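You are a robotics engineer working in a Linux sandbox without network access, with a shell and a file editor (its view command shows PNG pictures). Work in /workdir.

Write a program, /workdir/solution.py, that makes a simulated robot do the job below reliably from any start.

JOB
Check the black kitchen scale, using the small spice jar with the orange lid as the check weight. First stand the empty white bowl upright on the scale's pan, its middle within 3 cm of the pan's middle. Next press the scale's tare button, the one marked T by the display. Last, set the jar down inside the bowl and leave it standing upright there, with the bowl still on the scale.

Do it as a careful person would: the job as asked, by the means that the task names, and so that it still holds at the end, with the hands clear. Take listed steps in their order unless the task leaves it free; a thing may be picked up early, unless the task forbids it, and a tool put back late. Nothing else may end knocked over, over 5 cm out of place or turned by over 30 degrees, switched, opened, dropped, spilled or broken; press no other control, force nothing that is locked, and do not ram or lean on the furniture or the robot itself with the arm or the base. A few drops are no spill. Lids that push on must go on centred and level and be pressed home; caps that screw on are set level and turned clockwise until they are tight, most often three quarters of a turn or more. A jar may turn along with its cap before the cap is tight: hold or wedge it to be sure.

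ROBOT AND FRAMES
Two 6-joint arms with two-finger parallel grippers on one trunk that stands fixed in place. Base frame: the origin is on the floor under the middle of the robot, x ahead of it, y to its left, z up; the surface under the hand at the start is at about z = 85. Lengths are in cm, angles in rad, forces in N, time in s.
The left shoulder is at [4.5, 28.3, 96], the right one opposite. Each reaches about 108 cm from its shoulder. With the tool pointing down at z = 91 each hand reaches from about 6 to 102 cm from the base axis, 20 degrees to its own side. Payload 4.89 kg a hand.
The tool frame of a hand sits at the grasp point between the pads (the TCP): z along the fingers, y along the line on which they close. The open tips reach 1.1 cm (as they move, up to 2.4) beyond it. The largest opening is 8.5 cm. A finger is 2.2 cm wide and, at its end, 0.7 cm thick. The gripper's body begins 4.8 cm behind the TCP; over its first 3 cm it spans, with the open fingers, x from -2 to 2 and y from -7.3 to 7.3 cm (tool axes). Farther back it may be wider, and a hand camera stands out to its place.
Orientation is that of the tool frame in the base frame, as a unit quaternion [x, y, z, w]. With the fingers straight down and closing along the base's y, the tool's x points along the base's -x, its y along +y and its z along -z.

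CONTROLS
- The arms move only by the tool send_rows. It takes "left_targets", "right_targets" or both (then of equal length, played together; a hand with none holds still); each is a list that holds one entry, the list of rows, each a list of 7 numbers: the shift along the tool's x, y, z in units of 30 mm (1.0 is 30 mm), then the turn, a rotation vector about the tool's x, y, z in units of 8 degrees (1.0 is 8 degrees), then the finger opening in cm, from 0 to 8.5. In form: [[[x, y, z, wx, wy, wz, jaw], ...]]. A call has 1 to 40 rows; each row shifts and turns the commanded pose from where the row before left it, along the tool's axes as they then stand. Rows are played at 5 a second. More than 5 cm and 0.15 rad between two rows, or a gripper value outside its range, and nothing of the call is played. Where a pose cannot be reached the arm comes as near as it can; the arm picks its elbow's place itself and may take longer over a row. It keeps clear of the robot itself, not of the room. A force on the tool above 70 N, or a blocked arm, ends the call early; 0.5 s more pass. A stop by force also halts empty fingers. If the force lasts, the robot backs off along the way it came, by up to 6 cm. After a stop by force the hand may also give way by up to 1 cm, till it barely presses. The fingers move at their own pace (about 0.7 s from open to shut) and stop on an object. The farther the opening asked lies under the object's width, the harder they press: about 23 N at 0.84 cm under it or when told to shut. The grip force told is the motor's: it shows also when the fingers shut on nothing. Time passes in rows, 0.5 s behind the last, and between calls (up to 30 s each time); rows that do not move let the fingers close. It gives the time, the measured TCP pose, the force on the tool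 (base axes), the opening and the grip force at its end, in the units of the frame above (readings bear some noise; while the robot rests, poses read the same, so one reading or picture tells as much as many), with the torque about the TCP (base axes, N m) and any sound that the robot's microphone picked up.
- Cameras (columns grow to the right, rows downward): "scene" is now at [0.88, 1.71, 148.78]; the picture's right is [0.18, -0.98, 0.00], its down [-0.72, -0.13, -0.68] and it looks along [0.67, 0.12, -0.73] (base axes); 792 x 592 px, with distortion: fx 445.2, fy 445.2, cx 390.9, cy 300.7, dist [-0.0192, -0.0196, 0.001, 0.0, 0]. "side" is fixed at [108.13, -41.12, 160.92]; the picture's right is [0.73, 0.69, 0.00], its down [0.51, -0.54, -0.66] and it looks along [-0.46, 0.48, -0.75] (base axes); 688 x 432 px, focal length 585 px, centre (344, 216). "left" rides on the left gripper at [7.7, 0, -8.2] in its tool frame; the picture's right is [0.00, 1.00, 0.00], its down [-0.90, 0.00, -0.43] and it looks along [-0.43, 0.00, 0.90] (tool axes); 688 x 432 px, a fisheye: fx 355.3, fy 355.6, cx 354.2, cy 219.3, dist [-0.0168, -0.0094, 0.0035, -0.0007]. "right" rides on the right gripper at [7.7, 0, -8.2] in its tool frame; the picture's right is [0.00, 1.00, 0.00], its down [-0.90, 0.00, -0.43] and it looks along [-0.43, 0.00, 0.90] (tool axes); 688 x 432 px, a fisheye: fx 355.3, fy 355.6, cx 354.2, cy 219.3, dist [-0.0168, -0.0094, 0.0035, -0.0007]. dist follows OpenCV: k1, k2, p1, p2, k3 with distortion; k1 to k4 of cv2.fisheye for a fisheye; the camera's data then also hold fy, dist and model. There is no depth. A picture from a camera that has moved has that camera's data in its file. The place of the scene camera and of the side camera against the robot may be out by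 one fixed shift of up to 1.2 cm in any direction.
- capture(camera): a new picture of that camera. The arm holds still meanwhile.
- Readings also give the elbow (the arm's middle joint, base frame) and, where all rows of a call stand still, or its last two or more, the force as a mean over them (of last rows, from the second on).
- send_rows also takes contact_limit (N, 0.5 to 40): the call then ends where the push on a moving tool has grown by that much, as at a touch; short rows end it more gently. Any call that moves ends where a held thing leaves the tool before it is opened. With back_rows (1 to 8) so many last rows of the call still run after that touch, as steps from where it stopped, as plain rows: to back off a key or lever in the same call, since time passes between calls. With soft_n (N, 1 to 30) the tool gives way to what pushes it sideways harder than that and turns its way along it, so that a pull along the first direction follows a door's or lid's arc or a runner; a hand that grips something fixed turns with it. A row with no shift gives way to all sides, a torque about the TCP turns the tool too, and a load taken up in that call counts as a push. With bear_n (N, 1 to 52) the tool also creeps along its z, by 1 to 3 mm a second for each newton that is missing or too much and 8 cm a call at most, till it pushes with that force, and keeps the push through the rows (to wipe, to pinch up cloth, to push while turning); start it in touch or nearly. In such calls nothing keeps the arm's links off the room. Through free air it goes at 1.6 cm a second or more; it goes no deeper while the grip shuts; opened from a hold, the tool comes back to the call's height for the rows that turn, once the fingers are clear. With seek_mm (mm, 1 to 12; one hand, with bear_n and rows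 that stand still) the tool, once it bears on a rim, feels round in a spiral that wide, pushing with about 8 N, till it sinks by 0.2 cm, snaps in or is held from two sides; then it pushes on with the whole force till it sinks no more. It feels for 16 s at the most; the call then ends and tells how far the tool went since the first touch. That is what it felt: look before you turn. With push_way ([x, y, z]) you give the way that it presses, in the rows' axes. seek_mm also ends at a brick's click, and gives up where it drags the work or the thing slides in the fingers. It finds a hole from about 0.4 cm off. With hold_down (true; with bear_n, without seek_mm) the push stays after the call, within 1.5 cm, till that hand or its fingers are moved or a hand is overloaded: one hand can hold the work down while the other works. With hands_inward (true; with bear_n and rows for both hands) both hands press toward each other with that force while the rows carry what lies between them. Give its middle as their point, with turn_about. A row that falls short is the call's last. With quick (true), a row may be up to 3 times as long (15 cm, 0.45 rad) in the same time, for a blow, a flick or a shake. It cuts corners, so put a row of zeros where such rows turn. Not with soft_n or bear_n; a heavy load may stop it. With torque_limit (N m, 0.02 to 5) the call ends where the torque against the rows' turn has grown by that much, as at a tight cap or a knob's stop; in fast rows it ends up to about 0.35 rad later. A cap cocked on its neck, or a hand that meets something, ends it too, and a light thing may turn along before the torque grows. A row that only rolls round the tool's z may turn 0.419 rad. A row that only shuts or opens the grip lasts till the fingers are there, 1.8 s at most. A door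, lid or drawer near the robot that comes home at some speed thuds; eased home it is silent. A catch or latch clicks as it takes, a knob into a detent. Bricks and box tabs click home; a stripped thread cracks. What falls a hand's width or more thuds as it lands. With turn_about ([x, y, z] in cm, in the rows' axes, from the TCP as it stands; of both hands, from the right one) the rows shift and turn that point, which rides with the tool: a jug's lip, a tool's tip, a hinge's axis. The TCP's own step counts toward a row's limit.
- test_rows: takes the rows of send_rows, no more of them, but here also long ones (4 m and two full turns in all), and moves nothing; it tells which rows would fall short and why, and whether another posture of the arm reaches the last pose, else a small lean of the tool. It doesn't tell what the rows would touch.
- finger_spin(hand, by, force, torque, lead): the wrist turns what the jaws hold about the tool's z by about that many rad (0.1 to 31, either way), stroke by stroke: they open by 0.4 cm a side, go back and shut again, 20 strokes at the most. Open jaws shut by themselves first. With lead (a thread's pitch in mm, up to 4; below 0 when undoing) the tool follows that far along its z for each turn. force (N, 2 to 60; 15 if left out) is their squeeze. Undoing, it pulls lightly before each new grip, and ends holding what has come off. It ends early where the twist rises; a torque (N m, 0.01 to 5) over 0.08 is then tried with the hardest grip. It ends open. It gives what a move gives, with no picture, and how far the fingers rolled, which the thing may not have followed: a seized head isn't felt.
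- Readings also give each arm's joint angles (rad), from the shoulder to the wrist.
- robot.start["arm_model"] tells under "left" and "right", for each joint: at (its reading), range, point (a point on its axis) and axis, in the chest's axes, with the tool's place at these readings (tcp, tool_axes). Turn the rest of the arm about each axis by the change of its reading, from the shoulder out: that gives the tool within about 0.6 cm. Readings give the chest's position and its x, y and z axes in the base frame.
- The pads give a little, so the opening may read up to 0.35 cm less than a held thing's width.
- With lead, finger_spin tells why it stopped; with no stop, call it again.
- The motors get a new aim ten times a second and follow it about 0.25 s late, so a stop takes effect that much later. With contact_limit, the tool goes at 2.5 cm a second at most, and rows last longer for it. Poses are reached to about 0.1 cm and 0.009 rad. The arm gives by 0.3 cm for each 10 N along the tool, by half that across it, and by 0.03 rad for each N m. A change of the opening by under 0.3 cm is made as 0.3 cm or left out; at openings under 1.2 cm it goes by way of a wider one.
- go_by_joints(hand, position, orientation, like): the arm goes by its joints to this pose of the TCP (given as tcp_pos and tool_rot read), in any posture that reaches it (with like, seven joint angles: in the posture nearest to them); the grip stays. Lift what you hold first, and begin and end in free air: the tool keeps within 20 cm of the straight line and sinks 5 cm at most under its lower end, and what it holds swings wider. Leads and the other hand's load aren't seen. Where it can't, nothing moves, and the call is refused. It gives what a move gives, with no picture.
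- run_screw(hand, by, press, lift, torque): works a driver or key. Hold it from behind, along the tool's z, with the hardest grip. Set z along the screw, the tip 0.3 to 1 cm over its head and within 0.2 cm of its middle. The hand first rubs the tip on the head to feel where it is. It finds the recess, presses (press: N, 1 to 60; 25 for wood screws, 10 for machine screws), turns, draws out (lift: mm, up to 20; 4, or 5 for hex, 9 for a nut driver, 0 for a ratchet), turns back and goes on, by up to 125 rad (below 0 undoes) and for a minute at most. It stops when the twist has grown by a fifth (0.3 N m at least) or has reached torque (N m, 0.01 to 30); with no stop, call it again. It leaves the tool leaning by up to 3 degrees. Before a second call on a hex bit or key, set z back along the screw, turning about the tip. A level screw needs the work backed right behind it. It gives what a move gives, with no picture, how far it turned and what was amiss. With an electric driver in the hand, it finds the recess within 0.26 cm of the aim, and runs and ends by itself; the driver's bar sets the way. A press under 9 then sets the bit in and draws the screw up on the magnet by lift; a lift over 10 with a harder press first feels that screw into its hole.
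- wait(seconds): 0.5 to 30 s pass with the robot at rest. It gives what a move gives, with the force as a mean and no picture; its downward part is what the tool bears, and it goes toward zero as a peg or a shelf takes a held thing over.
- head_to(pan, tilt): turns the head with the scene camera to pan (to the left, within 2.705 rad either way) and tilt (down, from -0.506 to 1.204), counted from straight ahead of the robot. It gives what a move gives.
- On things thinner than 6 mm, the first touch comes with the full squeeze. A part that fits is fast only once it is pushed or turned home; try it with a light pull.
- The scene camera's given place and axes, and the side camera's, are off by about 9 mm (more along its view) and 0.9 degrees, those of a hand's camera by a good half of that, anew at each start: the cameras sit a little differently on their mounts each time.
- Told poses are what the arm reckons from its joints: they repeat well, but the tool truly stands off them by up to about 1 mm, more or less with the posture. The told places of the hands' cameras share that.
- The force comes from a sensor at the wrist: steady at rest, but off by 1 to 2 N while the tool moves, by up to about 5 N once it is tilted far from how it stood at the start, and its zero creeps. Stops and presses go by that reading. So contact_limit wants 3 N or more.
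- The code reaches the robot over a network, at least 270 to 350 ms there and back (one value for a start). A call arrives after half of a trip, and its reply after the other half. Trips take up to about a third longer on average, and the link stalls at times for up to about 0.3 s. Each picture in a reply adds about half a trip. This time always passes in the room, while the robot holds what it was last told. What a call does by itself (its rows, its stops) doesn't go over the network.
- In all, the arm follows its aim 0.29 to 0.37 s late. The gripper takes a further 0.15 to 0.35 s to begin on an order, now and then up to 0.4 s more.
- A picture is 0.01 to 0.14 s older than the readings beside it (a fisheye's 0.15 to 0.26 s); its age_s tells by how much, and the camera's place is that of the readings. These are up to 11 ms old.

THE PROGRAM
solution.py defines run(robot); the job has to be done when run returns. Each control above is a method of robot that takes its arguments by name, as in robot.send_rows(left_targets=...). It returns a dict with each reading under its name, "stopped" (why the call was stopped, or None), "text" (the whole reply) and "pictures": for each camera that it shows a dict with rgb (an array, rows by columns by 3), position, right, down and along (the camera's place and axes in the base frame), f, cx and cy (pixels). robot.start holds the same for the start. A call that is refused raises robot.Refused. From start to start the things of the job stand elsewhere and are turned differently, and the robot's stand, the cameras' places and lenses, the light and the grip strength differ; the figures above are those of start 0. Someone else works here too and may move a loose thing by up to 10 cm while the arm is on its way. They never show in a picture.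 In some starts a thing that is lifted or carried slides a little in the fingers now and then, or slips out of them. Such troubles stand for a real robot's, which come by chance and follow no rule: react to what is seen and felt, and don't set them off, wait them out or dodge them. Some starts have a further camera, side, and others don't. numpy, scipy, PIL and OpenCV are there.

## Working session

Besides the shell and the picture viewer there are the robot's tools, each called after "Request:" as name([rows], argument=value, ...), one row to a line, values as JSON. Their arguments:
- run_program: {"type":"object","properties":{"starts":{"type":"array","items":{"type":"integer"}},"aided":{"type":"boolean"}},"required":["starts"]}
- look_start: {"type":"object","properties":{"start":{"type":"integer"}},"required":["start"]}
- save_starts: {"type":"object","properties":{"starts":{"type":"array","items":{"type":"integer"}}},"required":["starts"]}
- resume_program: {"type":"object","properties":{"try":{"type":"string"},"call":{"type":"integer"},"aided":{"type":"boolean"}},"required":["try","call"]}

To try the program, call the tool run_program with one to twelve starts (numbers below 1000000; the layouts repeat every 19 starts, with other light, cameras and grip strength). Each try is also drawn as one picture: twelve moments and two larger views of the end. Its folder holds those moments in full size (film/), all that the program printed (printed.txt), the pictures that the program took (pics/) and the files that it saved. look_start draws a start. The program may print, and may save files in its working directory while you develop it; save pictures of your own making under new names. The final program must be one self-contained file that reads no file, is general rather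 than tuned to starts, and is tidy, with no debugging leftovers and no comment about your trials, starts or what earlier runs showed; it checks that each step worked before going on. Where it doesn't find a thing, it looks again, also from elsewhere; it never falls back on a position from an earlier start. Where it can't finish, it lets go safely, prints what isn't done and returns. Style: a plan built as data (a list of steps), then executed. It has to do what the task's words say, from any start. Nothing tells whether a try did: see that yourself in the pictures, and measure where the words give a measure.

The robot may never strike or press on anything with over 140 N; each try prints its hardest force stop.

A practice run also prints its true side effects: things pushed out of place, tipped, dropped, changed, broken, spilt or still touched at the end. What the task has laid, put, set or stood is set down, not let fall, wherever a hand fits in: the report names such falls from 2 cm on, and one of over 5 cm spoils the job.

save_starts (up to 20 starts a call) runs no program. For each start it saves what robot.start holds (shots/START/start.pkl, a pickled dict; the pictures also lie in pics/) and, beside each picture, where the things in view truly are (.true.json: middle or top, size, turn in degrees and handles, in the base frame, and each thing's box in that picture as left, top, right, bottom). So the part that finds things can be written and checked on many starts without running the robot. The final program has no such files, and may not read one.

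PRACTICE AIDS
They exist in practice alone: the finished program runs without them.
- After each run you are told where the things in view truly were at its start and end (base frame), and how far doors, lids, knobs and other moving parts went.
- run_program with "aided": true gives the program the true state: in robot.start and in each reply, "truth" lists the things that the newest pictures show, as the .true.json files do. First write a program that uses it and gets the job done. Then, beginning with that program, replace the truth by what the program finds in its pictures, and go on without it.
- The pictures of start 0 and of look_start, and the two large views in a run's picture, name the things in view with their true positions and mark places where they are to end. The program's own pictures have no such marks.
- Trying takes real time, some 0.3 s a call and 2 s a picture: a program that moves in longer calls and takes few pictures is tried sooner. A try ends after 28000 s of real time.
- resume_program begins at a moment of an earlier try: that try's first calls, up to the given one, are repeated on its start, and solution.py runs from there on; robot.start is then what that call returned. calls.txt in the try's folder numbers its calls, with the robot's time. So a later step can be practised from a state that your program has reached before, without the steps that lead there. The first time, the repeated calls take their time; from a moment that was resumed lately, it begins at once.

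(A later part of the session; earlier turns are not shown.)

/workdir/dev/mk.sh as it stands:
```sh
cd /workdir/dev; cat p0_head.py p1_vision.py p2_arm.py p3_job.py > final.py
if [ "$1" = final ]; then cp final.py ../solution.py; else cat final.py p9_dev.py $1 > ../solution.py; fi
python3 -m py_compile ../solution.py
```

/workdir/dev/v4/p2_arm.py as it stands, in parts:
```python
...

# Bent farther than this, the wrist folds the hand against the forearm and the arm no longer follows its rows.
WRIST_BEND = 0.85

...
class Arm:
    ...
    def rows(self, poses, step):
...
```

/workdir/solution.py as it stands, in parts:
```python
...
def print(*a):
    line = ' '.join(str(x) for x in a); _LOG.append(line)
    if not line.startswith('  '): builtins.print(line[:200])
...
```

View /workdir/dev/tare201.png

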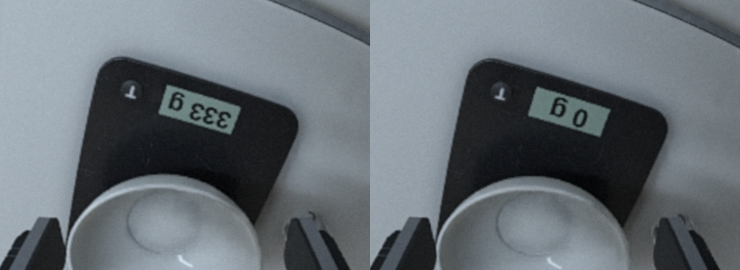

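Request:
run_program(starts=[202,203,204,205,206,207,208,209,210,211,212,213])

```text
start 202: the program ran to its end; ended at 179 s after 84 calls; force stops 0; side effects: none; picture: runs/025_start202/film.png
truly, at the start (base frame, cm): cereal bowl middle [72.3, 39.4, 88.4], turned -2.0 degrees; kitchen scale pan top [53.0, 62.6, 86.8], turned 0.0 degrees; kitchen scale tare button middle [58.5, 52.2, 86.9], slid to -0.0 (shut 0.0, open 0.2); spice jar middle [44.6, 44.2, 90.0], turned -153.0 degrees; cereal bowl top [72.3, 39.4, 85.8], turned -2.0 degrees; lid middle [44.6, 44.2, 94.4], turned -153.0 degrees; kitchen scale middle [53.0, 60.8, 85.9], turned 0.0 degrees; apple middle [33.0, 70.8, 88.3], turned -90.0 degrees
truly, at the end (base frame, cm): cereal bowl middle [53.1, 63.0, 90.2], turned -2.0 degrees; kitchen scale pan top [53.0, 62.6, 86.8], turned 0.0 degrees; kitchen scale tare button middle [58.5, 52.2, 86.9], slid to -0.0 (shut 0.0, open 0.2); spice jar middle [53.2, 62.8, 92.6], turned -155.0 degrees; cereal bowl top [53.1, 63.0, 87.6], turned -2.0 degrees; lid middle [53.2, 62.8, 97.0], turned -155.0 degrees; kitchen scale middle [53.0, 60.8, 85.9], turned 0.0 degrees; apple middle [33.0, 70.8, 88.3], turned -90.0 degrees
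truly, parts that move: kitchen scale tare button slides from 0 (shut) to 2 (open) mm: -0 at the start, -0 to 1.4 on the way, -0 at the end; top drawer slides from 0 (shut) to 475 (open) mm: 0 at the start, 0 to 0 on the way, 0 at the end
stand the bowl on the pan: the bowl has been moved
slid: jar by [-0.  -0.1  1.1], tilt now 0
Done.

start 203: the program ran to its end; ended at 290 s after 133 calls; force stops 0; side effects: none; picture: runs/025_start203/film.png
truly, at the start (base frame, cm): cereal bowl middle [93.0, -3.7, 88.4], turned -20.0 degrees; kitchen scale pan top [76.5, 8.6, 86.8], turned -45.0 degrees; kitchen scale tare button middle [73.0, -2.6, 86.9], slid to -0.0 (shut 0.0, open 0.2); spice jar middle [58.1, -9.5, 90.0], turned 177.0 degrees; cereal bowl top [93.0, -3.7, 85.8], turned -20.0 degrees; lid middle [58.1, -9.5, 94.4], turned 177.0 degrees; apple middle [68.2, 28.6, 88.3], turned -135.0 degrees; kitchen scale middle [75.2, 7.4, 85.9], turned -45.0 degrees; side plate middle [91.9, -49.5, 92.0], turned -135.0 degrees
truly, at the end (base frame, cm): cereal bowl middle [76.9, 9.0, 90.2], turned -22.0 degrees; kitchen scale pan top [76.5, 8.6, 86.8], turned -45.0 degrees; kitchen scale tare button middle [73.0, -2.6, 86.9], slid to -0.0 (shut 0.0, open 0.2); spice jar middle [77.1, 8.8, 92.6], turned 167.0 degrees; cereal bowl top [76.9, 9.0, 87.6], turned -22.0 degrees; apple middle [68.2, 28.6, 88.3], turned -135.0 degrees
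truly, parts that move: kitchen scale tare button slides from 0 (shut) to 2 (open) mm: -0 at the start, -0 to 1.6 on the way, -0 at the end; top drawer slides from 0 (shut) to 475 (open) mm: 0 at the start, 0 to 0 on the way, 0 at the end
slid: jar by [1.5 0.  4.8], tilt now 0
stand the jar in the bowl: the jar met something on its way
slid: jar by [0.5 0.  1.8], tilt now 0
stand the jar in the bowl: the jar has slid too far in the fingers
Done.

start 204: the program ran to its end; ended at 158 s after 75 calls; force stops 0; side effects: none; picture: runs/025_start204/film.png
truly, at the start (base frame, cm): cereal bowl middle [72.4, 58.0, 88.4], turned 88.0 degrees; kitchen scale pan top [53.0, 57.8, 86.8], turned 0.0 degrees; kitchen scale tare button middle [58.5, 47.4, 86.9], slid to -0.0 (shut 0.0, open 0.2); spice jar middle [42.2, 40.4, 90.0], turned 147.0 degrees; cereal bowl top [72.4, 58.0, 85.8], turned 88.0 degrees; apple middle [33.0, 66.0, 88.3], turned -90.0 degrees; kitchen scale middle [53.0, 56.0, 85.9], turned 0.0 degrees; lid middle [42.2, 40.4, 94.4], turned 147.0 degrees
truly, at the end (base frame, cm): cereal bowl middle [52.8, 58.3, 90.2], turned 89.0 degrees; kitchen scale pan top [53.0, 57.8, 86.8], turned 0.0 degrees; kitchen scale tare button middle [58.5, 47.4, 86.9], slid to -0.0 (shut 0.0, open 0.2); spice jar middle [52.8, 58.3, 92.6], turned 146.0 degrees; cereal bowl top [52.8, 58.3, 87.6], turned 89.0 degrees; lid middle [52.8, 58.3, 97.0], turned 146.0 degrees; kitchen scale middle [53.0, 56.0, 85.9], turned 0.0 degrees; apple middle [33.0, 66.0, 88.3], turned -90.0 degrees
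truly, parts that move: kitchen scale tare button slides from 0 (shut) to 2 (open) mm: -0 at the start, -0 to 1.2 on the way, -0 at the end; top drawer slides from 0 (shut) to 475 (open) mm: 0 at the start, 0 to 0 on the way, 0 at the end
Done.

start 205: the program ran to its end; ended at 187 s after 89 calls; force stops 0; side effects: none; picture: runs/025_start205/film.png
truly, at the start (base frame, cm): cereal bowl middle [78.4, -19.0, 88.4], turned -135.0 degrees; kitchen scale pan top [72.6, 0.6, 86.8], turned -45.0 degrees; kitchen scale tare button middle [69.2, -10.6, 86.9], slid to -0.0 (shut 0.0, open 0.2); spice jar middle [53.9, 10.0, 90.0], turned 145.0 degrees; cereal bowl top [78.4, -19.0, 85.8], turned -135.0 degrees; lid middle [53.9, 10.0, 94.4], turned 145.0 degrees; apple middle [64.3, 20.6, 88.3], turned -135.0 degrees; side plate middle [95.5, -46.0, 92.0], turned -135.0 degrees; kitchen scale middle [71.3, -0.6, 85.9], turned -45.0 degrees
truly, at the end (base frame, cm): cereal bowl middle [72.8, 1.1, 90.2], turned -136.0 degrees; kitchen scale pan top [72.6, 0.6, 86.8], turned -45.0 degrees; kitchen scale tare button middle [69.2, -10.6, 86.9], slid to -0.0 (shut 0.0, open 0.2); spice jar middle [72.7, 1.0, 92.6], turned 145.0 degrees; cereal bowl top [72.8, 1.1, 87.6], turned -136.0 degrees; apple middle [64.3, 20.6, 88.3], turned -135.0 degrees
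truly, parts that move: kitchen scale tare button slides from 0 (shut) to 2 (open) mm: -0 at the start, -0 to 1.2 on the way, -0 at the end; top drawer slides from 0 (shut) to 475 (open) mm: 0 at the start, 0 to 0 on the way, 0 at the end
stand the bowl on the pan: the bowl has been moved
Done.

start 206: the program ran to its end; ended at 162 s after 75 calls; force stops 0; side effects: none; picture: runs/025_start206/film.png
truly, at the start (base frame, cm): cereal bowl middle [73.5, 54.5, 88.4], turned 0.0 degrees; kitchen scale pan top [53.0, 55.8, 86.8], turned 0.0 degrees; kitchen scale tare button middle [58.5, 45.4, 86.9], slid to -0.0 (shut 0.0, open 0.2); spice jar middle [34.1, 47.3, 90.0], turned -163.0 degrees; cereal bowl top [73.5, 54.5, 85.8], turned 0.0 degrees; lid middle [34.1, 47.3, 94.4], turned -163.0 degrees; kitchen scale middle [53.0, 54.0, 85.9], turned 0.0 degrees; apple middle [33.0, 64.0, 88.3], turned -90.0 degrees
truly, at the end (base frame, cm): cereal bowl middle [53.1, 56.3, 90.2], turned -2.0 degrees; kitchen scale pan top [53.0, 55.8, 86.8], turned 0.0 degrees; kitchen scale tare button middle [58.5, 45.4, 86.9], slid to -0.0 (shut 0.0, open 0.2); spice jar middle [53.2, 56.3, 92.6], turned -163.0 degrees; cereal bowl top [53.1, 56.3, 87.6], turned -2.0 degrees; lid middle [53.2, 56.3, 97.0], turned -163.0 degrees; kitchen scale middle [53.0, 54.0, 85.9], turned 0.0 degrees; apple middle [33.0, 64.0, 88.3], turned -90.0 degrees
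truly, parts that move: kitchen scale tare button slides from 0 (shut) to 2 (open) mm: -0 at the start, -0 to 1.7 on the way, -0 at the end; top drawer slides from 0 (shut) to 475 (open) mm: 0 at the start, 0 to 0 on the way, 0 at the end
Done.

start 207: the program ran to its end; ended at 219 s after 96 calls; force stops 0; side effects: none; picture: runs/025_start207/film.png
truly, at the start (base frame, cm): cereal bowl middle [65.1, -4.9, 88.4], turned 46.0 degrees; kitchen scale pan top [82.5, 14.6, 86.8], turned -45.0 degrees; kitchen scale tare button middle [79.1, 3.4, 86.9], slid to -0.0 (shut 0.0, open 0.2); spice jar middle [53.5, 1.1, 90.0], turned -166.0 degrees; cereal bowl top [65.1, -4.9, 85.8], turned 46.0 degrees; lid middle [53.5, 1.1, 94.4], turned -166.0 degrees; apple middle [74.2, 34.6, 88.3], turned -135.0 degrees; kitchen scale middle [81.2, 13.4, 85.9], turned -45.0 degrees
truly, at the end (base frame, cm): cereal bowl middle [82.9, 14.9, 90.2], turned 26.0 degrees; kitchen scale pan top [82.5, 14.6, 86.8], turned -45.0 degrees; kitchen scale tare button middle [79.1, 3.4, 86.9], slid to -0.0 (shut 0.0, open 0.2); spice jar middle [82.9, 14.7, 92.6], turned -173.0 degrees; cereal bowl top [82.9, 14.9, 87.6], turned 26.0 degrees
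truly, parts that move: kitchen scale tare button slides from 0 (shut) to 2 (open) mm: -0 at the start, -0 to 1.7 on the way, -0 at the end
stand the bowl on the pan: the bowl has been moved
slid: bowl by [0.5 0.2 0.7], tilt now 3
Done.

start 208: the program ran to its end; ended at 183 s after 82 calls; force stops 0; side effects: none; picture: runs/025_start208/film.png
truly, at the start (base frame, cm): cereal bowl middle [84.1, -9.2, 88.4], turned -135.0 degrees; kitchen scale pan top [78.3, 10.5, 86.8], turned -45.0 degrees; kitchen scale tare button middle [74.9, -0.8, 86.9], slid to -0.0 (shut 0.0, open 0.2); spice jar middle [66.0, -4.1, 90.0], turned 151.0 degrees; cereal bowl top [84.1, -9.2, 85.8], turned -135.0 degrees; apple middle [70.0, 30.4, 88.3], turned -135.0 degrees; lid middle [66.0, -4.1, 94.4], turned 151.0 degrees; kitchen scale middle [77.1, 9.2, 85.9], turned -45.0 degrees
truly, at the end (base frame, cm): cereal bowl middle [78.4, 10.7, 90.2], turned -135.0 degrees; kitchen scale pan top [78.3, 10.5, 86.8], turned -45.0 degrees; kitchen scale tare button middle [74.9, -0.8, 86.9], slid to -0.0 (shut 0.0, open 0.2); spice jar middle [78.6, 10.4, 92.6], turned 151.0 degrees; cereal bowl top [78.4, 10.7, 87.6], turned -135.0 degrees; apple middle [70.0, 30.4, 88.3], turned -135.0 degrees
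truly, parts that move: kitchen scale tare button slides from 0 (shut) to 2 (open) mm: -0 at the start, -0 to 1.1 on the way, -0 at the end; top drawer slides from 0 (shut) to 475 (open) mm: 0 at the start, 0 to 0 on the way, 0 at the end
Done.

start 209: the program ran to its end; ended at 204 s after 86 calls; force stops 0; side effects: none; picture: runs/025_start209/film.png
truly, at the start (base frame, cm): cereal bowl middle [93.1, -0.2, 88.4], turned -50.0 degrees; kitchen scale pan top [79.3, 11.4, 86.8], turned -45.0 degrees; kitchen scale tare button middle [75.8, 0.2, 86.9], slid to -0.0 (shut 0.0, open 0.2); spice jar middle [49.5, 0.9, 90.0], turned -110.0 degrees; cereal bowl top [93.1, -0.2, 85.8], turned -50.0 degrees; apple middle [70.9, 31.3, 88.3], turned -135.0 degrees; lid middle [49.5, 0.9, 94.4], turned -110.0 degrees; kitchen scale middle [78.0, 10.1, 85.9], turned -45.0 degrees; side plate middle [91.9, -49.5, 92.0], turned -135.0 degrees
truly, at the end (base frame, cm): cereal bowl middle [79.8, 11.4, 90.2], turned -50.0 degrees; kitchen scale pan top [79.3, 11.4, 86.8], turned -45.0 degrees; kitchen scale tare button middle [75.8, 0.2, 86.9], slid to -0.0 (shut 0.0, open 0.2); spice jar middle [79.7, 11.3, 92.6], turned -111.0 degrees; cereal bowl top [79.8, 11.4, 87.6], turned -50.0 degrees; apple middle [70.9, 31.3, 88.3], turned -135.0 degrees
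truly, parts that move: kitchen scale tare button slides from 0 (shut) to 2 (open) mm: -0 at the start, -0 to 1.7 on the way, -0 at the end
Done.

start 210: the program ran to its end; ended at 194 s after 86 calls; force stops 0; side effects: none; picture: runs/025_start210/film.png
truly, at the start (base frame, cm): cereal bowl middle [73.5, -10.9, 88.4], turned 128.0 degrees; kitchen scale pan top [84.2, 16.3, 86.8], turned -45.0 degrees; kitchen scale tare button middle [80.8, 5.1, 86.9], slid to -0.0 (shut 0.0, open 0.2); spice jar middle [56.0, 15.8, 90.0], turned 138.0 degrees; cereal bowl top [73.5, -10.9, 85.8], turned 128.0 degrees; lid middle [56.0, 15.8, 94.4], turned 138.0 degrees; apple middle [75.9, 36.3, 88.3], turned -135.0 degrees; kitchen scale middle [82.9, 15.1, 85.9], turned -45.0 degrees
truly, at the end (base frame, cm): cereal bowl middle [84.6, 16.6, 90.2], turned 128.0 degrees; kitchen scale pan top [84.2, 16.3, 86.8], turned -45.0 degrees; kitchen scale tare button middle [80.8, 5.1, 86.9], slid to -0.0 (shut 0.0, open 0.2); spice jar middle [84.5, 16.6, 92.6], turned 138.0 degrees; cereal bowl top [84.6, 16.6, 87.6], turned 128.0 degrees
truly, parts that move: kitchen scale tare button slides from 0 (shut) to 2 (open) mm: -0 at the start, -0 to 1.5 on the way, -0 at the end
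stand the bowl on the pan: the bowl has been moved
Done.

start 211: the program ran to its end; ended at 161 s after 75 calls; force stops 0; side effects: none; picture: runs/025_start211/film.png
truly, at the start (base frame, cm): cereal bowl middle [72.6, 47.0, 88.4], turned 98.0 degrees; kitchen scale pan top [53.0, 48.3, 86.8], turned 0.0 degrees; kitchen scale tare button middle [58.5, 37.9, 86.9], slid to -0.0 (shut 0.0, open 0.2); spice jar middle [34.0, 42.1, 90.0], turned -96.0 degrees; cereal bowl top [72.6, 47.0, 85.8], turned 98.0 degrees; lid middle [34.0, 42.1, 94.4], turned -96.0 degrees; kitchen scale middle [53.0, 46.5, 85.9], turned 0.0 degrees; apple middle [33.0, 56.5, 88.3], turned -90.0 degrees
truly, at the end (base frame, cm): cereal bowl middle [52.9, 48.7, 90.2], turned 100.0 degrees; kitchen scale pan top [53.0, 48.3, 86.8], turned 0.0 degrees; kitchen scale tare button middle [58.5, 37.9, 86.9], slid to -0.0 (shut 0.0, open 0.2); spice jar middle [52.9, 48.8, 92.6], turned -96.0 degrees; cereal bowl top [52.9, 48.7, 87.6], turned 100.0 degrees; lid middle [52.9, 48.8, 97.0], turned -96.0 degrees; kitchen scale middle [53.0, 46.5, 85.9], turned 0.0 degrees; apple middle [33.0, 56.5, 88.3], turned -90.0 degrees
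truly, parts that move: kitchen scale tare button slides from 0 (shut) to 2 (open) mm: -0 at the start, -0 to 1.3 on the way, -0 at the end; top drawer slides from 0 (shut) to 475 (open) mm: 0 at the start, 0 to 0 on the way, 0 at the end
Done.

start 212: the program ran to its end; ended at 192 s after 82 calls; force stops 0; side effects: none; picture: runs/025_start212/film.png
truly, at the start (base frame, cm): cereal bowl middle [69.9, -10.0, 88.4], turned -143.0 degrees; kitchen scale pan top [80.5, 12.6, 86.8], turned -45.0 degrees; kitchen scale tare button middle [77.0, 1.3, 86.9], slid to -0.0 (shut 0.0, open 0.2); spice jar middle [57.5, 24.8, 90.0], turned 148.0 degrees; cereal bowl top [69.9, -10.0, 85.8], turned -143.0 degrees; lid middle [57.5, 24.8, 94.4], turned 148.0 degrees; apple middle [72.1, 32.5, 88.3], turned -135.0 degrees; kitchen scale middle [79.2, 11.3, 85.9], turned -45.0 degrees
truly, at the end (base frame, cm): cereal bowl middle [80.4, 13.0, 90.2], turned -143.0 degrees; kitchen scale pan top [80.5, 12.6, 86.8], turned -45.0 degrees; kitchen scale tare button middle [77.0, 1.3, 86.9], slid to -0.0 (shut 0.0, open 0.2); spice jar middle [80.6, 12.8, 92.6], turned 148.0 degrees; cereal bowl top [80.4, 13.0, 87.6], turned -143.0 degrees; apple middle [72.1, 32.5, 88.3], turned -135.0 degrees
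truly, parts that move: kitchen scale tare button slides from 0 (shut) to 2 (open) mm: -0 at the start, -0 to 1.2 on the way, -0 at the end
Done.

start 213: the program ran to its end; ended at 167 s after 75 calls; force stops 0; side effects: none; picture: runs/025_start213/film.png
truly, at the start (base frame, cm): cereal bowl middle [73.0, -6.9, 88.4], turned -54.0 degrees; kitchen scale pan top [85.8, 18.0, 86.8], turned -45.0 degrees; kitchen scale tare button middle [82.4, 6.7, 86.9], slid to -0.0 (shut 0.0, open 0.2); spice jar middle [72.9, 28.5, 90.0], turned 19.0 degrees; cereal bowl top [73.0, -6.9, 85.8], turned -54.0 degrees; lid middle [72.9, 28.5, 94.4], turned 19.0 degrees; apple middle [77.5, 37.9, 88.3], turned -135.0 degrees; kitchen scale middle [84.6, 16.7, 85.9], turned -45.0 degrees
truly, at the end (base frame, cm): cereal bowl middle [86.0, 18.2, 90.2], turned -54.0 degrees; kitchen scale pan top [85.8, 18.0, 86.8], turned -45.0 degrees; kitchen scale tare button middle [82.4, 6.7, 86.9], slid to -0.0 (shut 0.0, open 0.2); spice jar middle [86.1, 17.9, 92.6], turned 15.0 degrees; cereal bowl top [86.0, 18.2, 87.6], turned -54.0 degrees
truly, parts that move: kitchen scale tare button slides from 0 (shut) to 2 (open) mm: -0 at the start, -0 to 1.8 on the way, -0 at the end
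Done.
```

```bash
cd /workdir/runs; awk '/plan carry the jar/{f=1} f' 025_start203/trace.txt | cut -c1-175 | head -90
```

```text
    plan carry the jar right [58.25 -9.52 92.    0.52  0.15 -0.26 -0.  ] [77.04  8.84 87.6 ] 0.52 costs [5.4, 5.5]
  #56 t132.2 r n11 cl [55.93, -10.77, 100.6] F [0.4, -0.9, 0.5] op 7.52 0.1  
  #57 cap right
    spot_jar mid [58.2 -9.5 90.2] tilt 0 score 0.93
  #58 t135.5 r n9 cl4.0 [57.16, -10.23, 96.35] F [-0.6, -0.5, 0.9] op 7.52 0.1  
  #59 cap right
    spot_jar mid [58.2 -9.6 90.2] tilt 0 score 0.92
  #60 t138.9 r n10 cl4.0 [58.11, -9.5, 92.0] F [-0.3, -0.6, 1.1] op 7.52 0.1  
  #61 cap right
    spot_jar mid [58.2 -9.4 90. ] tilt 0 score 0.96
  #62 t141.6 r n3 cl [58.11, -9.51, 92.0] F [0.3, -0.6, 1.2] op 4.28 31.5  
  #63 t144.4 r n9 cl8.0 [58.15, -9.51, 96.58] F [-0.4, -0.7, -1.2] op 4.28 32.1  
  #64 cap right
    held_jar mid [58.3 -9.5 94.6] tilt 0 score 0.92
  #65 t151.5 r n31 cl5.0 [67.16, -0.7, 96.5] F [-0.1, -0.3, -0.1] op 3.92 30.6  stopped in row 29 (right hand): the force on the tool changed by as mu
  #66 cap right
    held_jar mid [67.3 -0.6 89.7] tilt 0 score 0.65
slid: jar by [1.5 0.  4.8], tilt now 0
stand the jar in the bowl: the jar met something on its way
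  #67 t154.9 r n10 cl8.0 [67.05, -0.74, 101.38] F [-0.1, -0.6, -1.6] op 3.92 30.4  
  #68 cap right
    held_jar mid [67.2 -0.7 94.5] tilt 0 score 0.69
  #69 t159.0 r n13 cl5.0 [63.01, -4.67, 101.43] F [-0.2, 0.3, -1.3] op 3.92 30.9  
  #70 cap right
    held_jar mid [63.2 -4.7 94.6] tilt 0 score 0.68
  #71 t160.7 r n1 cl5.0 [63.02, -4.66, 101.4] F [-0.1, 0.3, -1.1] op 3.92 30.0  
  #72 t163.0 r n7 cl4.0 [63.07, -4.66, 98.04] F [-0.2, -0.5, -0.5] op 3.92 30.7  
  #73 t166.5 r n21 cl4.0 [63.03, -4.69, 96.49] F [0.2, -0.4, 0.6] op 3.92 29.9  stopped in row 14 (right hand): the force on the tool changed by as mu
  #74 t168.7 r n3 cl [63.03, -4.69, 96.49] F [-0.3, -0.3, 0.0] op 7.48 0.0  
  #75 t170.8 r n6 cl [61.2, -5.7, 103.19] F [-0.2, -0.7, -0.5] op 7.48 0.1  
  #76 t173.2 r n7 cl [73.65, 4.07, 109.87] F [-0.2, -0.9, -0.2] op 8.48 0.0  
  #77 cap right
    spot_bowl mid [77.2  8.9 90. ] tilt 2 score 0.91
  #78 t177.2 r n12 cl [71.34, 9.7, 109.82] F [-0.9, -0.5, 0.0] op 8.48 0.0  
  #79 cap right
    fit_bowl mid [77.1  8.8 90.1] tilt 1 score 0.92
  #80 t180.9 r n11 cl [62.98, -4.76, 107.9] F [-0.1, -0.1, 0.9] op 8.48 0.2  
  #81 cap right
    spot_jar mid [61.3 -6.4 90.9] tilt 0 score 0.97
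  #82 t184.4 r n10 cl [61.02, -6.31, 108.58] F [0.0, -0.3, -0.3] op 8.48 0.1  
  #83 cap right
    fit_jar mid [61.4 -6.2 90.2] tilt 0 score 0.93
    plan carry the jar right [61.39 -6.25 92.    0.52  0.15 -0.26 -0.  ] [77.05  8.84 87.6 ] 0.52 costs [5.4, 5.5]
  #84 t190.0 r n10 cl [59.1, -7.59, 100.66] F [-0.1, -0.4, 0.2] op 7.48 0.0  
  #85 cap right
    spot_jar mid [61.4 -6.3 90.2] tilt 0 score 0.94
  #86 t193.4 r n10 cl4.0 [60.14, -6.93, 96.31] F [0.2, -0.4, 0.7] op 7.48 0.2  
  #87 cap right
    spot_jar mid [61.2 -6.4 90.3] tilt 0 score 0.95
  #88 t196.7 r n9 cl4.0 [61.25, -6.39, 91.96] F [0.2, -0.5, 0.2] op 7.48 0.0  
  #89 cap right
    spot_jar mid [61.3 -6.2 90.1] tilt 0 score 0.95
  #90 t199.3 r n3 cl [61.24, -6.38, 91.96] F [0.3, -0.4, 0.5] op 4.24 30.3  
  #91 t202.1 r n9 cl8.0 [61.21, -6.39, 96.55] F [-0.4, -1.2, -0.8] op 4.2 29.7  
  #92 cap right
    held_jar mid [61.3 -6.3 92.9] tilt 0 score 0.84
slid: jar by [0.5 0.  1.8], tilt now 0
stand the jar in the bowl: the jar has slid too far in the fingers
  #93 t203.7 r n1 cl5.0 [61.21, -6.39, 96.53] F [-0.4, -1.1, -0.5] op 4.2 30.0  
  #94 t205.5 r n4 cl4.0 [61.25, -6.35, 94.73] F [0.2, -0.5, -0.3] op 4.2 30.1  
  #95 t208.3 r n20 cl4.0 [61.19, -6.36, 93.78] F [1.2, -0.9, 0.8] op 4.2 29.8  stopped in row 10 (right hand): the force on the tool changed by as mu
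  #96 t210.2 r n3 cl [61.19, -6.36, 93.78] F [0.8, -1.0, 0.6] op 7.56 0.2  
  #97 t212.4 r n6 cl [59.43, -7.45, 100.47] F [0.4, -0.5, -0.1] op 7.56 0.1  
  #98 t214.6 r n6 cl [57.63, -8.47, 107.21] F [0.9, -1.0, 0.0] op 7.56 0.0  
  #99 t217.0 r n7 cl [73.63, 4.07, 109.97] F [1.0, -0.9, 0.3] op 8.53 0.1  
  #100 cap right
    spot_bowl mid [77.2  8.9 90. ] tilt 2 score 0.90
  #101 t221.0 r n12 cl [71.38, 9.71, 109.78] F [-0.9, -1.0, 0.9] op 8.53 0.0  
  #102 cap right
    fit_bowl mid [77.1  8.8 90.1] tilt 1 score 0.93
  #103 t224.7 r n11 cl [61.03, -6.39, 107.88] F [0.2, -0.2, 1.3] op 8.53 0.0  
  #104 cap right
    spot_jar mid [61.4 -6.7 90.4] tilt 0 score 0.96
  #105 t228.2 r n10 cl [61.28, -6.56, 108.18] F [0.2, 0.3, 0.2] op 8.53 0.1  
  #106 cap right
    fit_jar mid [61.5 -6.6 90. ] tilt 0 score 0.95
    plan carry the jar right [61.5  -6.61 92.    0.52  0.15 -0.26 -0.  ] [77.03  8.84 87.6 ] 0.52 costs [5.4, 5.5]
  #107 t233.8 r n10 cl [59.08, -7.92, 100.64] F [0.1, -0.5, 0.7] op 7.52 0.0  
  #108 cap right
    spot_jar mid [61.4 -6.7 90.2] tilt 0 score 0.94
  #109 t237.2 r n10 cl4.0 [60.28, -7.33, 96.32] F [-0.1, -0.9, 0.9] op 7.52 0.1  
  #110 cap right
    spot_jar mid [61.3 -6.7 90.3] tilt 0 score 0.95
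  #111 t240.4 r n9 cl4.0 [61.27, -6.77, 91.97] F [0.3, -0.7, 0.8] op 7.52 0.2  
  #112 cap right
    spot_jar mid [61.4 -6.6 90.1] tilt 0 score 0.96
  #113 t243.3 r n3 cl [61.28, -6.79, 91.97] F [0.2, -1.2, 1.5] op 4.16 30.0  
  #114 t246.1 r n9 cl8.0 [61.27, -6.79, 96.47] F [0.4, -0.5, -0.8] op 4.16 29.6  
  #115 cap right
    held_jar mid [61.5 -6.7 94.5] tilt 0 score 0.90
```

View /workdir/runs/025_start203/film.png

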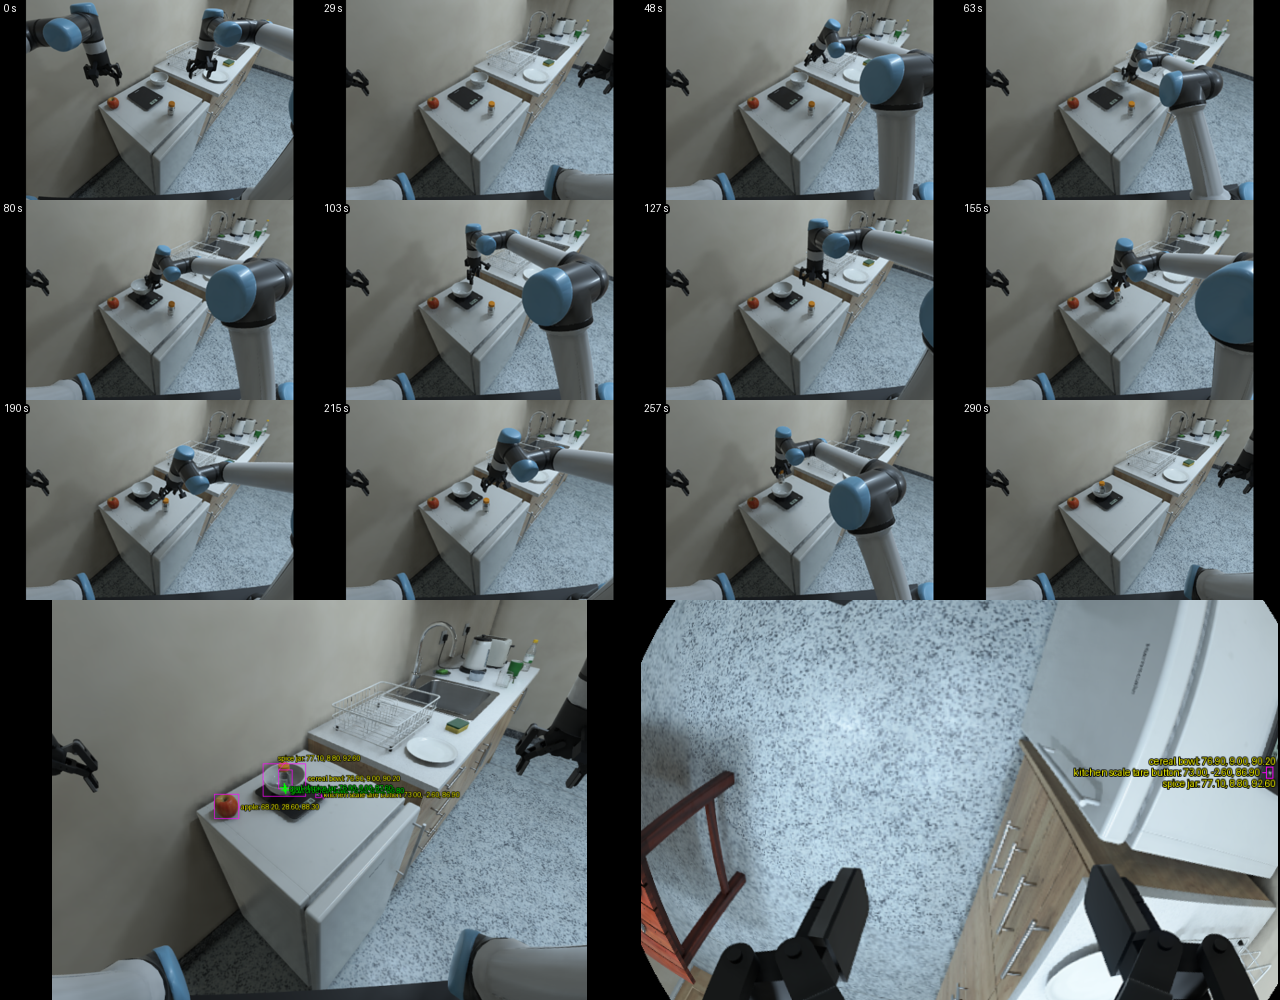

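```bash
cd /workdir/dev
python3 - <<'E'
s=open('p2_arm.py').read()
old="# Bent farther than this, the wrist folds the hand against the forearm and the arm no longer follows its rows.\n"
new="# How far the wrist may bend from pointing down, so that the hand keeps well clear of the forearm.\n"
assert old in s
open('p2_arm.py','w').write(s.replace(old,new))
E
sh mk.sh final
python3 - <<'E'
import ast,re,collections
src=open('/workdir/solution.py').read()
print('lines',src.count('\n'),'longest',max(map(len,src.splitlines())))
t=ast.parse(src)
words=collections.Counter(re.findall(r'[A-Za-z_]\w*',src))
names=set()
for n in ast.walk(t):
    if isinstance(n,(ast.FunctionDef,ast.ClassDef)): names.add(n.name)
    elif isinstance(n,ast.Name) and isinstance(n.ctx,ast.Store): names.add(n.id)
    elif isinstance(n,ast.Attribute) and isinstance(n.ctx,ast.Store): names.add(n.attr)
    elif isinstance(n,ast.alias): names.add(n.asname or n.name)
print('used once:',sorted(n for n in names if words[n]<2))
E
grep -n -E "truth|open\(|pickle|np\.load|imread|imwrite|sleep|trace\.txt|practice|trial|start [0-9]" ../solution.py; echo "-- prints"; grep -n "print(" ../solution.py; echo "-- comments"; grep -n "#" ../solution.py | cut -c1-140; python3 -m pyflakes ../solution.py 2>&1 | head; md5sum ../solution.py
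```

```text
lines 1457 longest 120
used once: ['run']
-- prints
1444:            print("Done.")
1452:            print(f"{step.name}: {trouble}")
1457:    print("Not done: " + "; ".join(step.name for step in PLAN if not step.done(job)) + ".")
-- comments
17:# ---------------------------------------------------------------- the things
22:# The scale, in its own frame: x along the display, y from the display towards the back.
28:# Round things. mark is the height of the part that is looked for: the bowl's lip, the jar's lid.
29:# profile runs over the surface as (radius, height).
137:# ---------------------------------------------------------------- seeing
269:# How far a guessed pose may be off: sideways, in height and in tilt.
286:# The scale
389:# The bowl
455:# The jar
540:# The fruit
554:# ---------------------------------------------------------------- moving
556:# How far the wrist may bend from pointing down, so that the hand keeps well clear of the forearm.
749:# ---------------------------------------------------------------- the job
762:# A grip as it was made: the thing's foot in the tool frame, and the opening round it and before.
813:    # Room and reach
895:    # Looking
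1065:    # Taking, carrying and setting down
1254:    # The steps
python3.13: No module named pyflakes
f03cb6a7da3791396bc8d0cde147aa8d  ../solution.py
```

Request:
run_program(starts=[300,301])

```text
start 300: the program ran to its end; ended at 178 s after 82 calls; force stops 0; side effects: none; picture: runs/026_start300/film.png
truly, at the start (base frame, cm): cereal bowl middle [78.4, -19.0, 88.4], turned -135.0 degrees; kitchen scale pan top [72.6, 0.6, 86.8], turned -45.0 degrees; kitchen scale tare button middle [69.2, -10.6, 86.9], slid to -0.0 (shut 0.0, open 0.2); spice jar middle [53.9, 10.0, 90.0], turned 145.0 degrees; cereal bowl top [78.4, -19.0, 85.8], turned -135.0 degrees; lid middle [53.9, 10.0, 94.4], turned 145.0 degrees; apple middle [64.3, 20.6, 88.3], turned -135.0 degrees; kitchen scale middle [71.3, -0.6, 85.9], turned -45.0 degrees
truly, at the end (base frame, cm): cereal bowl middle [72.5, 0.8, 90.2], turned -133.0 degrees; kitchen scale pan top [72.6, 0.6, 86.8], turned -45.0 degrees; kitchen scale tare button middle [69.2, -10.6, 86.9], slid to -0.0 (shut 0.0, open 0.2); spice jar middle [72.7, 0.6, 92.6], turned 145.0 degrees; cereal bowl top [72.5, 0.8, 87.6], turned -133.0 degrees; apple middle [64.3, 20.6, 88.3], turned -135.0 degrees
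truly, parts that move: kitchen scale tare button slides from 0 (shut) to 2 (open) mm: -0 at the start, -0 to 1.6 on the way, -0 at the end; top drawer slides from 0 (shut) to 475 (open) mm: 0 at the start, 0 to 0 on the way, 0 at the end; second drawer slides from 0 (shut) to 475 (open) mm: 0 at the start, 0 to 0 on the way, 0 at the end
Done.

start 301: the program ran to its end; ended at 160 s after 75 calls; force stops 0; side effects: none; picture: runs/026_start301/film.png
truly, at the start (base frame, cm): cereal bowl middle [73.5, 54.5, 88.4], turned 0.0 degrees; kitchen scale pan top [53.0, 55.8, 86.8], turned 0.0 degrees; kitchen scale tare button middle [58.5, 45.4, 86.9], slid to -0.0 (shut 0.0, open 0.2); spice jar middle [34.1, 47.3, 90.0], turned -163.0 degrees; cereal bowl top [73.5, 54.5, 85.8], turned 0.0 degrees; lid middle [34.1, 47.3, 94.4], turned -163.0 degrees; kitchen scale middle [53.0, 54.0, 85.9], turned 0.0 degrees; apple middle [33.0, 64.0, 88.3], turned -90.0 degrees
truly, at the end (base frame, cm): cereal bowl middle [52.8, 56.3, 90.2], turned 0.0 degrees; kitchen scale pan top [53.0, 55.8, 86.8], turned 0.0 degrees; kitchen scale tare button middle [58.5, 45.4, 86.9], slid to -0.0 (shut 0.0, open 0.2); spice jar middle [52.8, 56.3, 92.6], turned -163.0 degrees; cereal bowl top [52.8, 56.3, 87.6], turned 0.0 degrees; lid middle [52.8, 56.3, 97.0], turned -163.0 degrees; kitchen scale middle [53.0, 54.0, 85.9], turned 0.0 degrees; apple middle [33.0, 64.0, 88.3], turned -90.0 degrees
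truly, parts that move: kitchen scale tare button slides from 0 (shut) to 2 (open) mm: -0 at the start, -0 to 1.7 on the way, -0 at the end; top drawer slides from 0 (shut) to 475 (open) mm: 0 at the start, 0 to 0 on the way, 0 at the end
Done.
```

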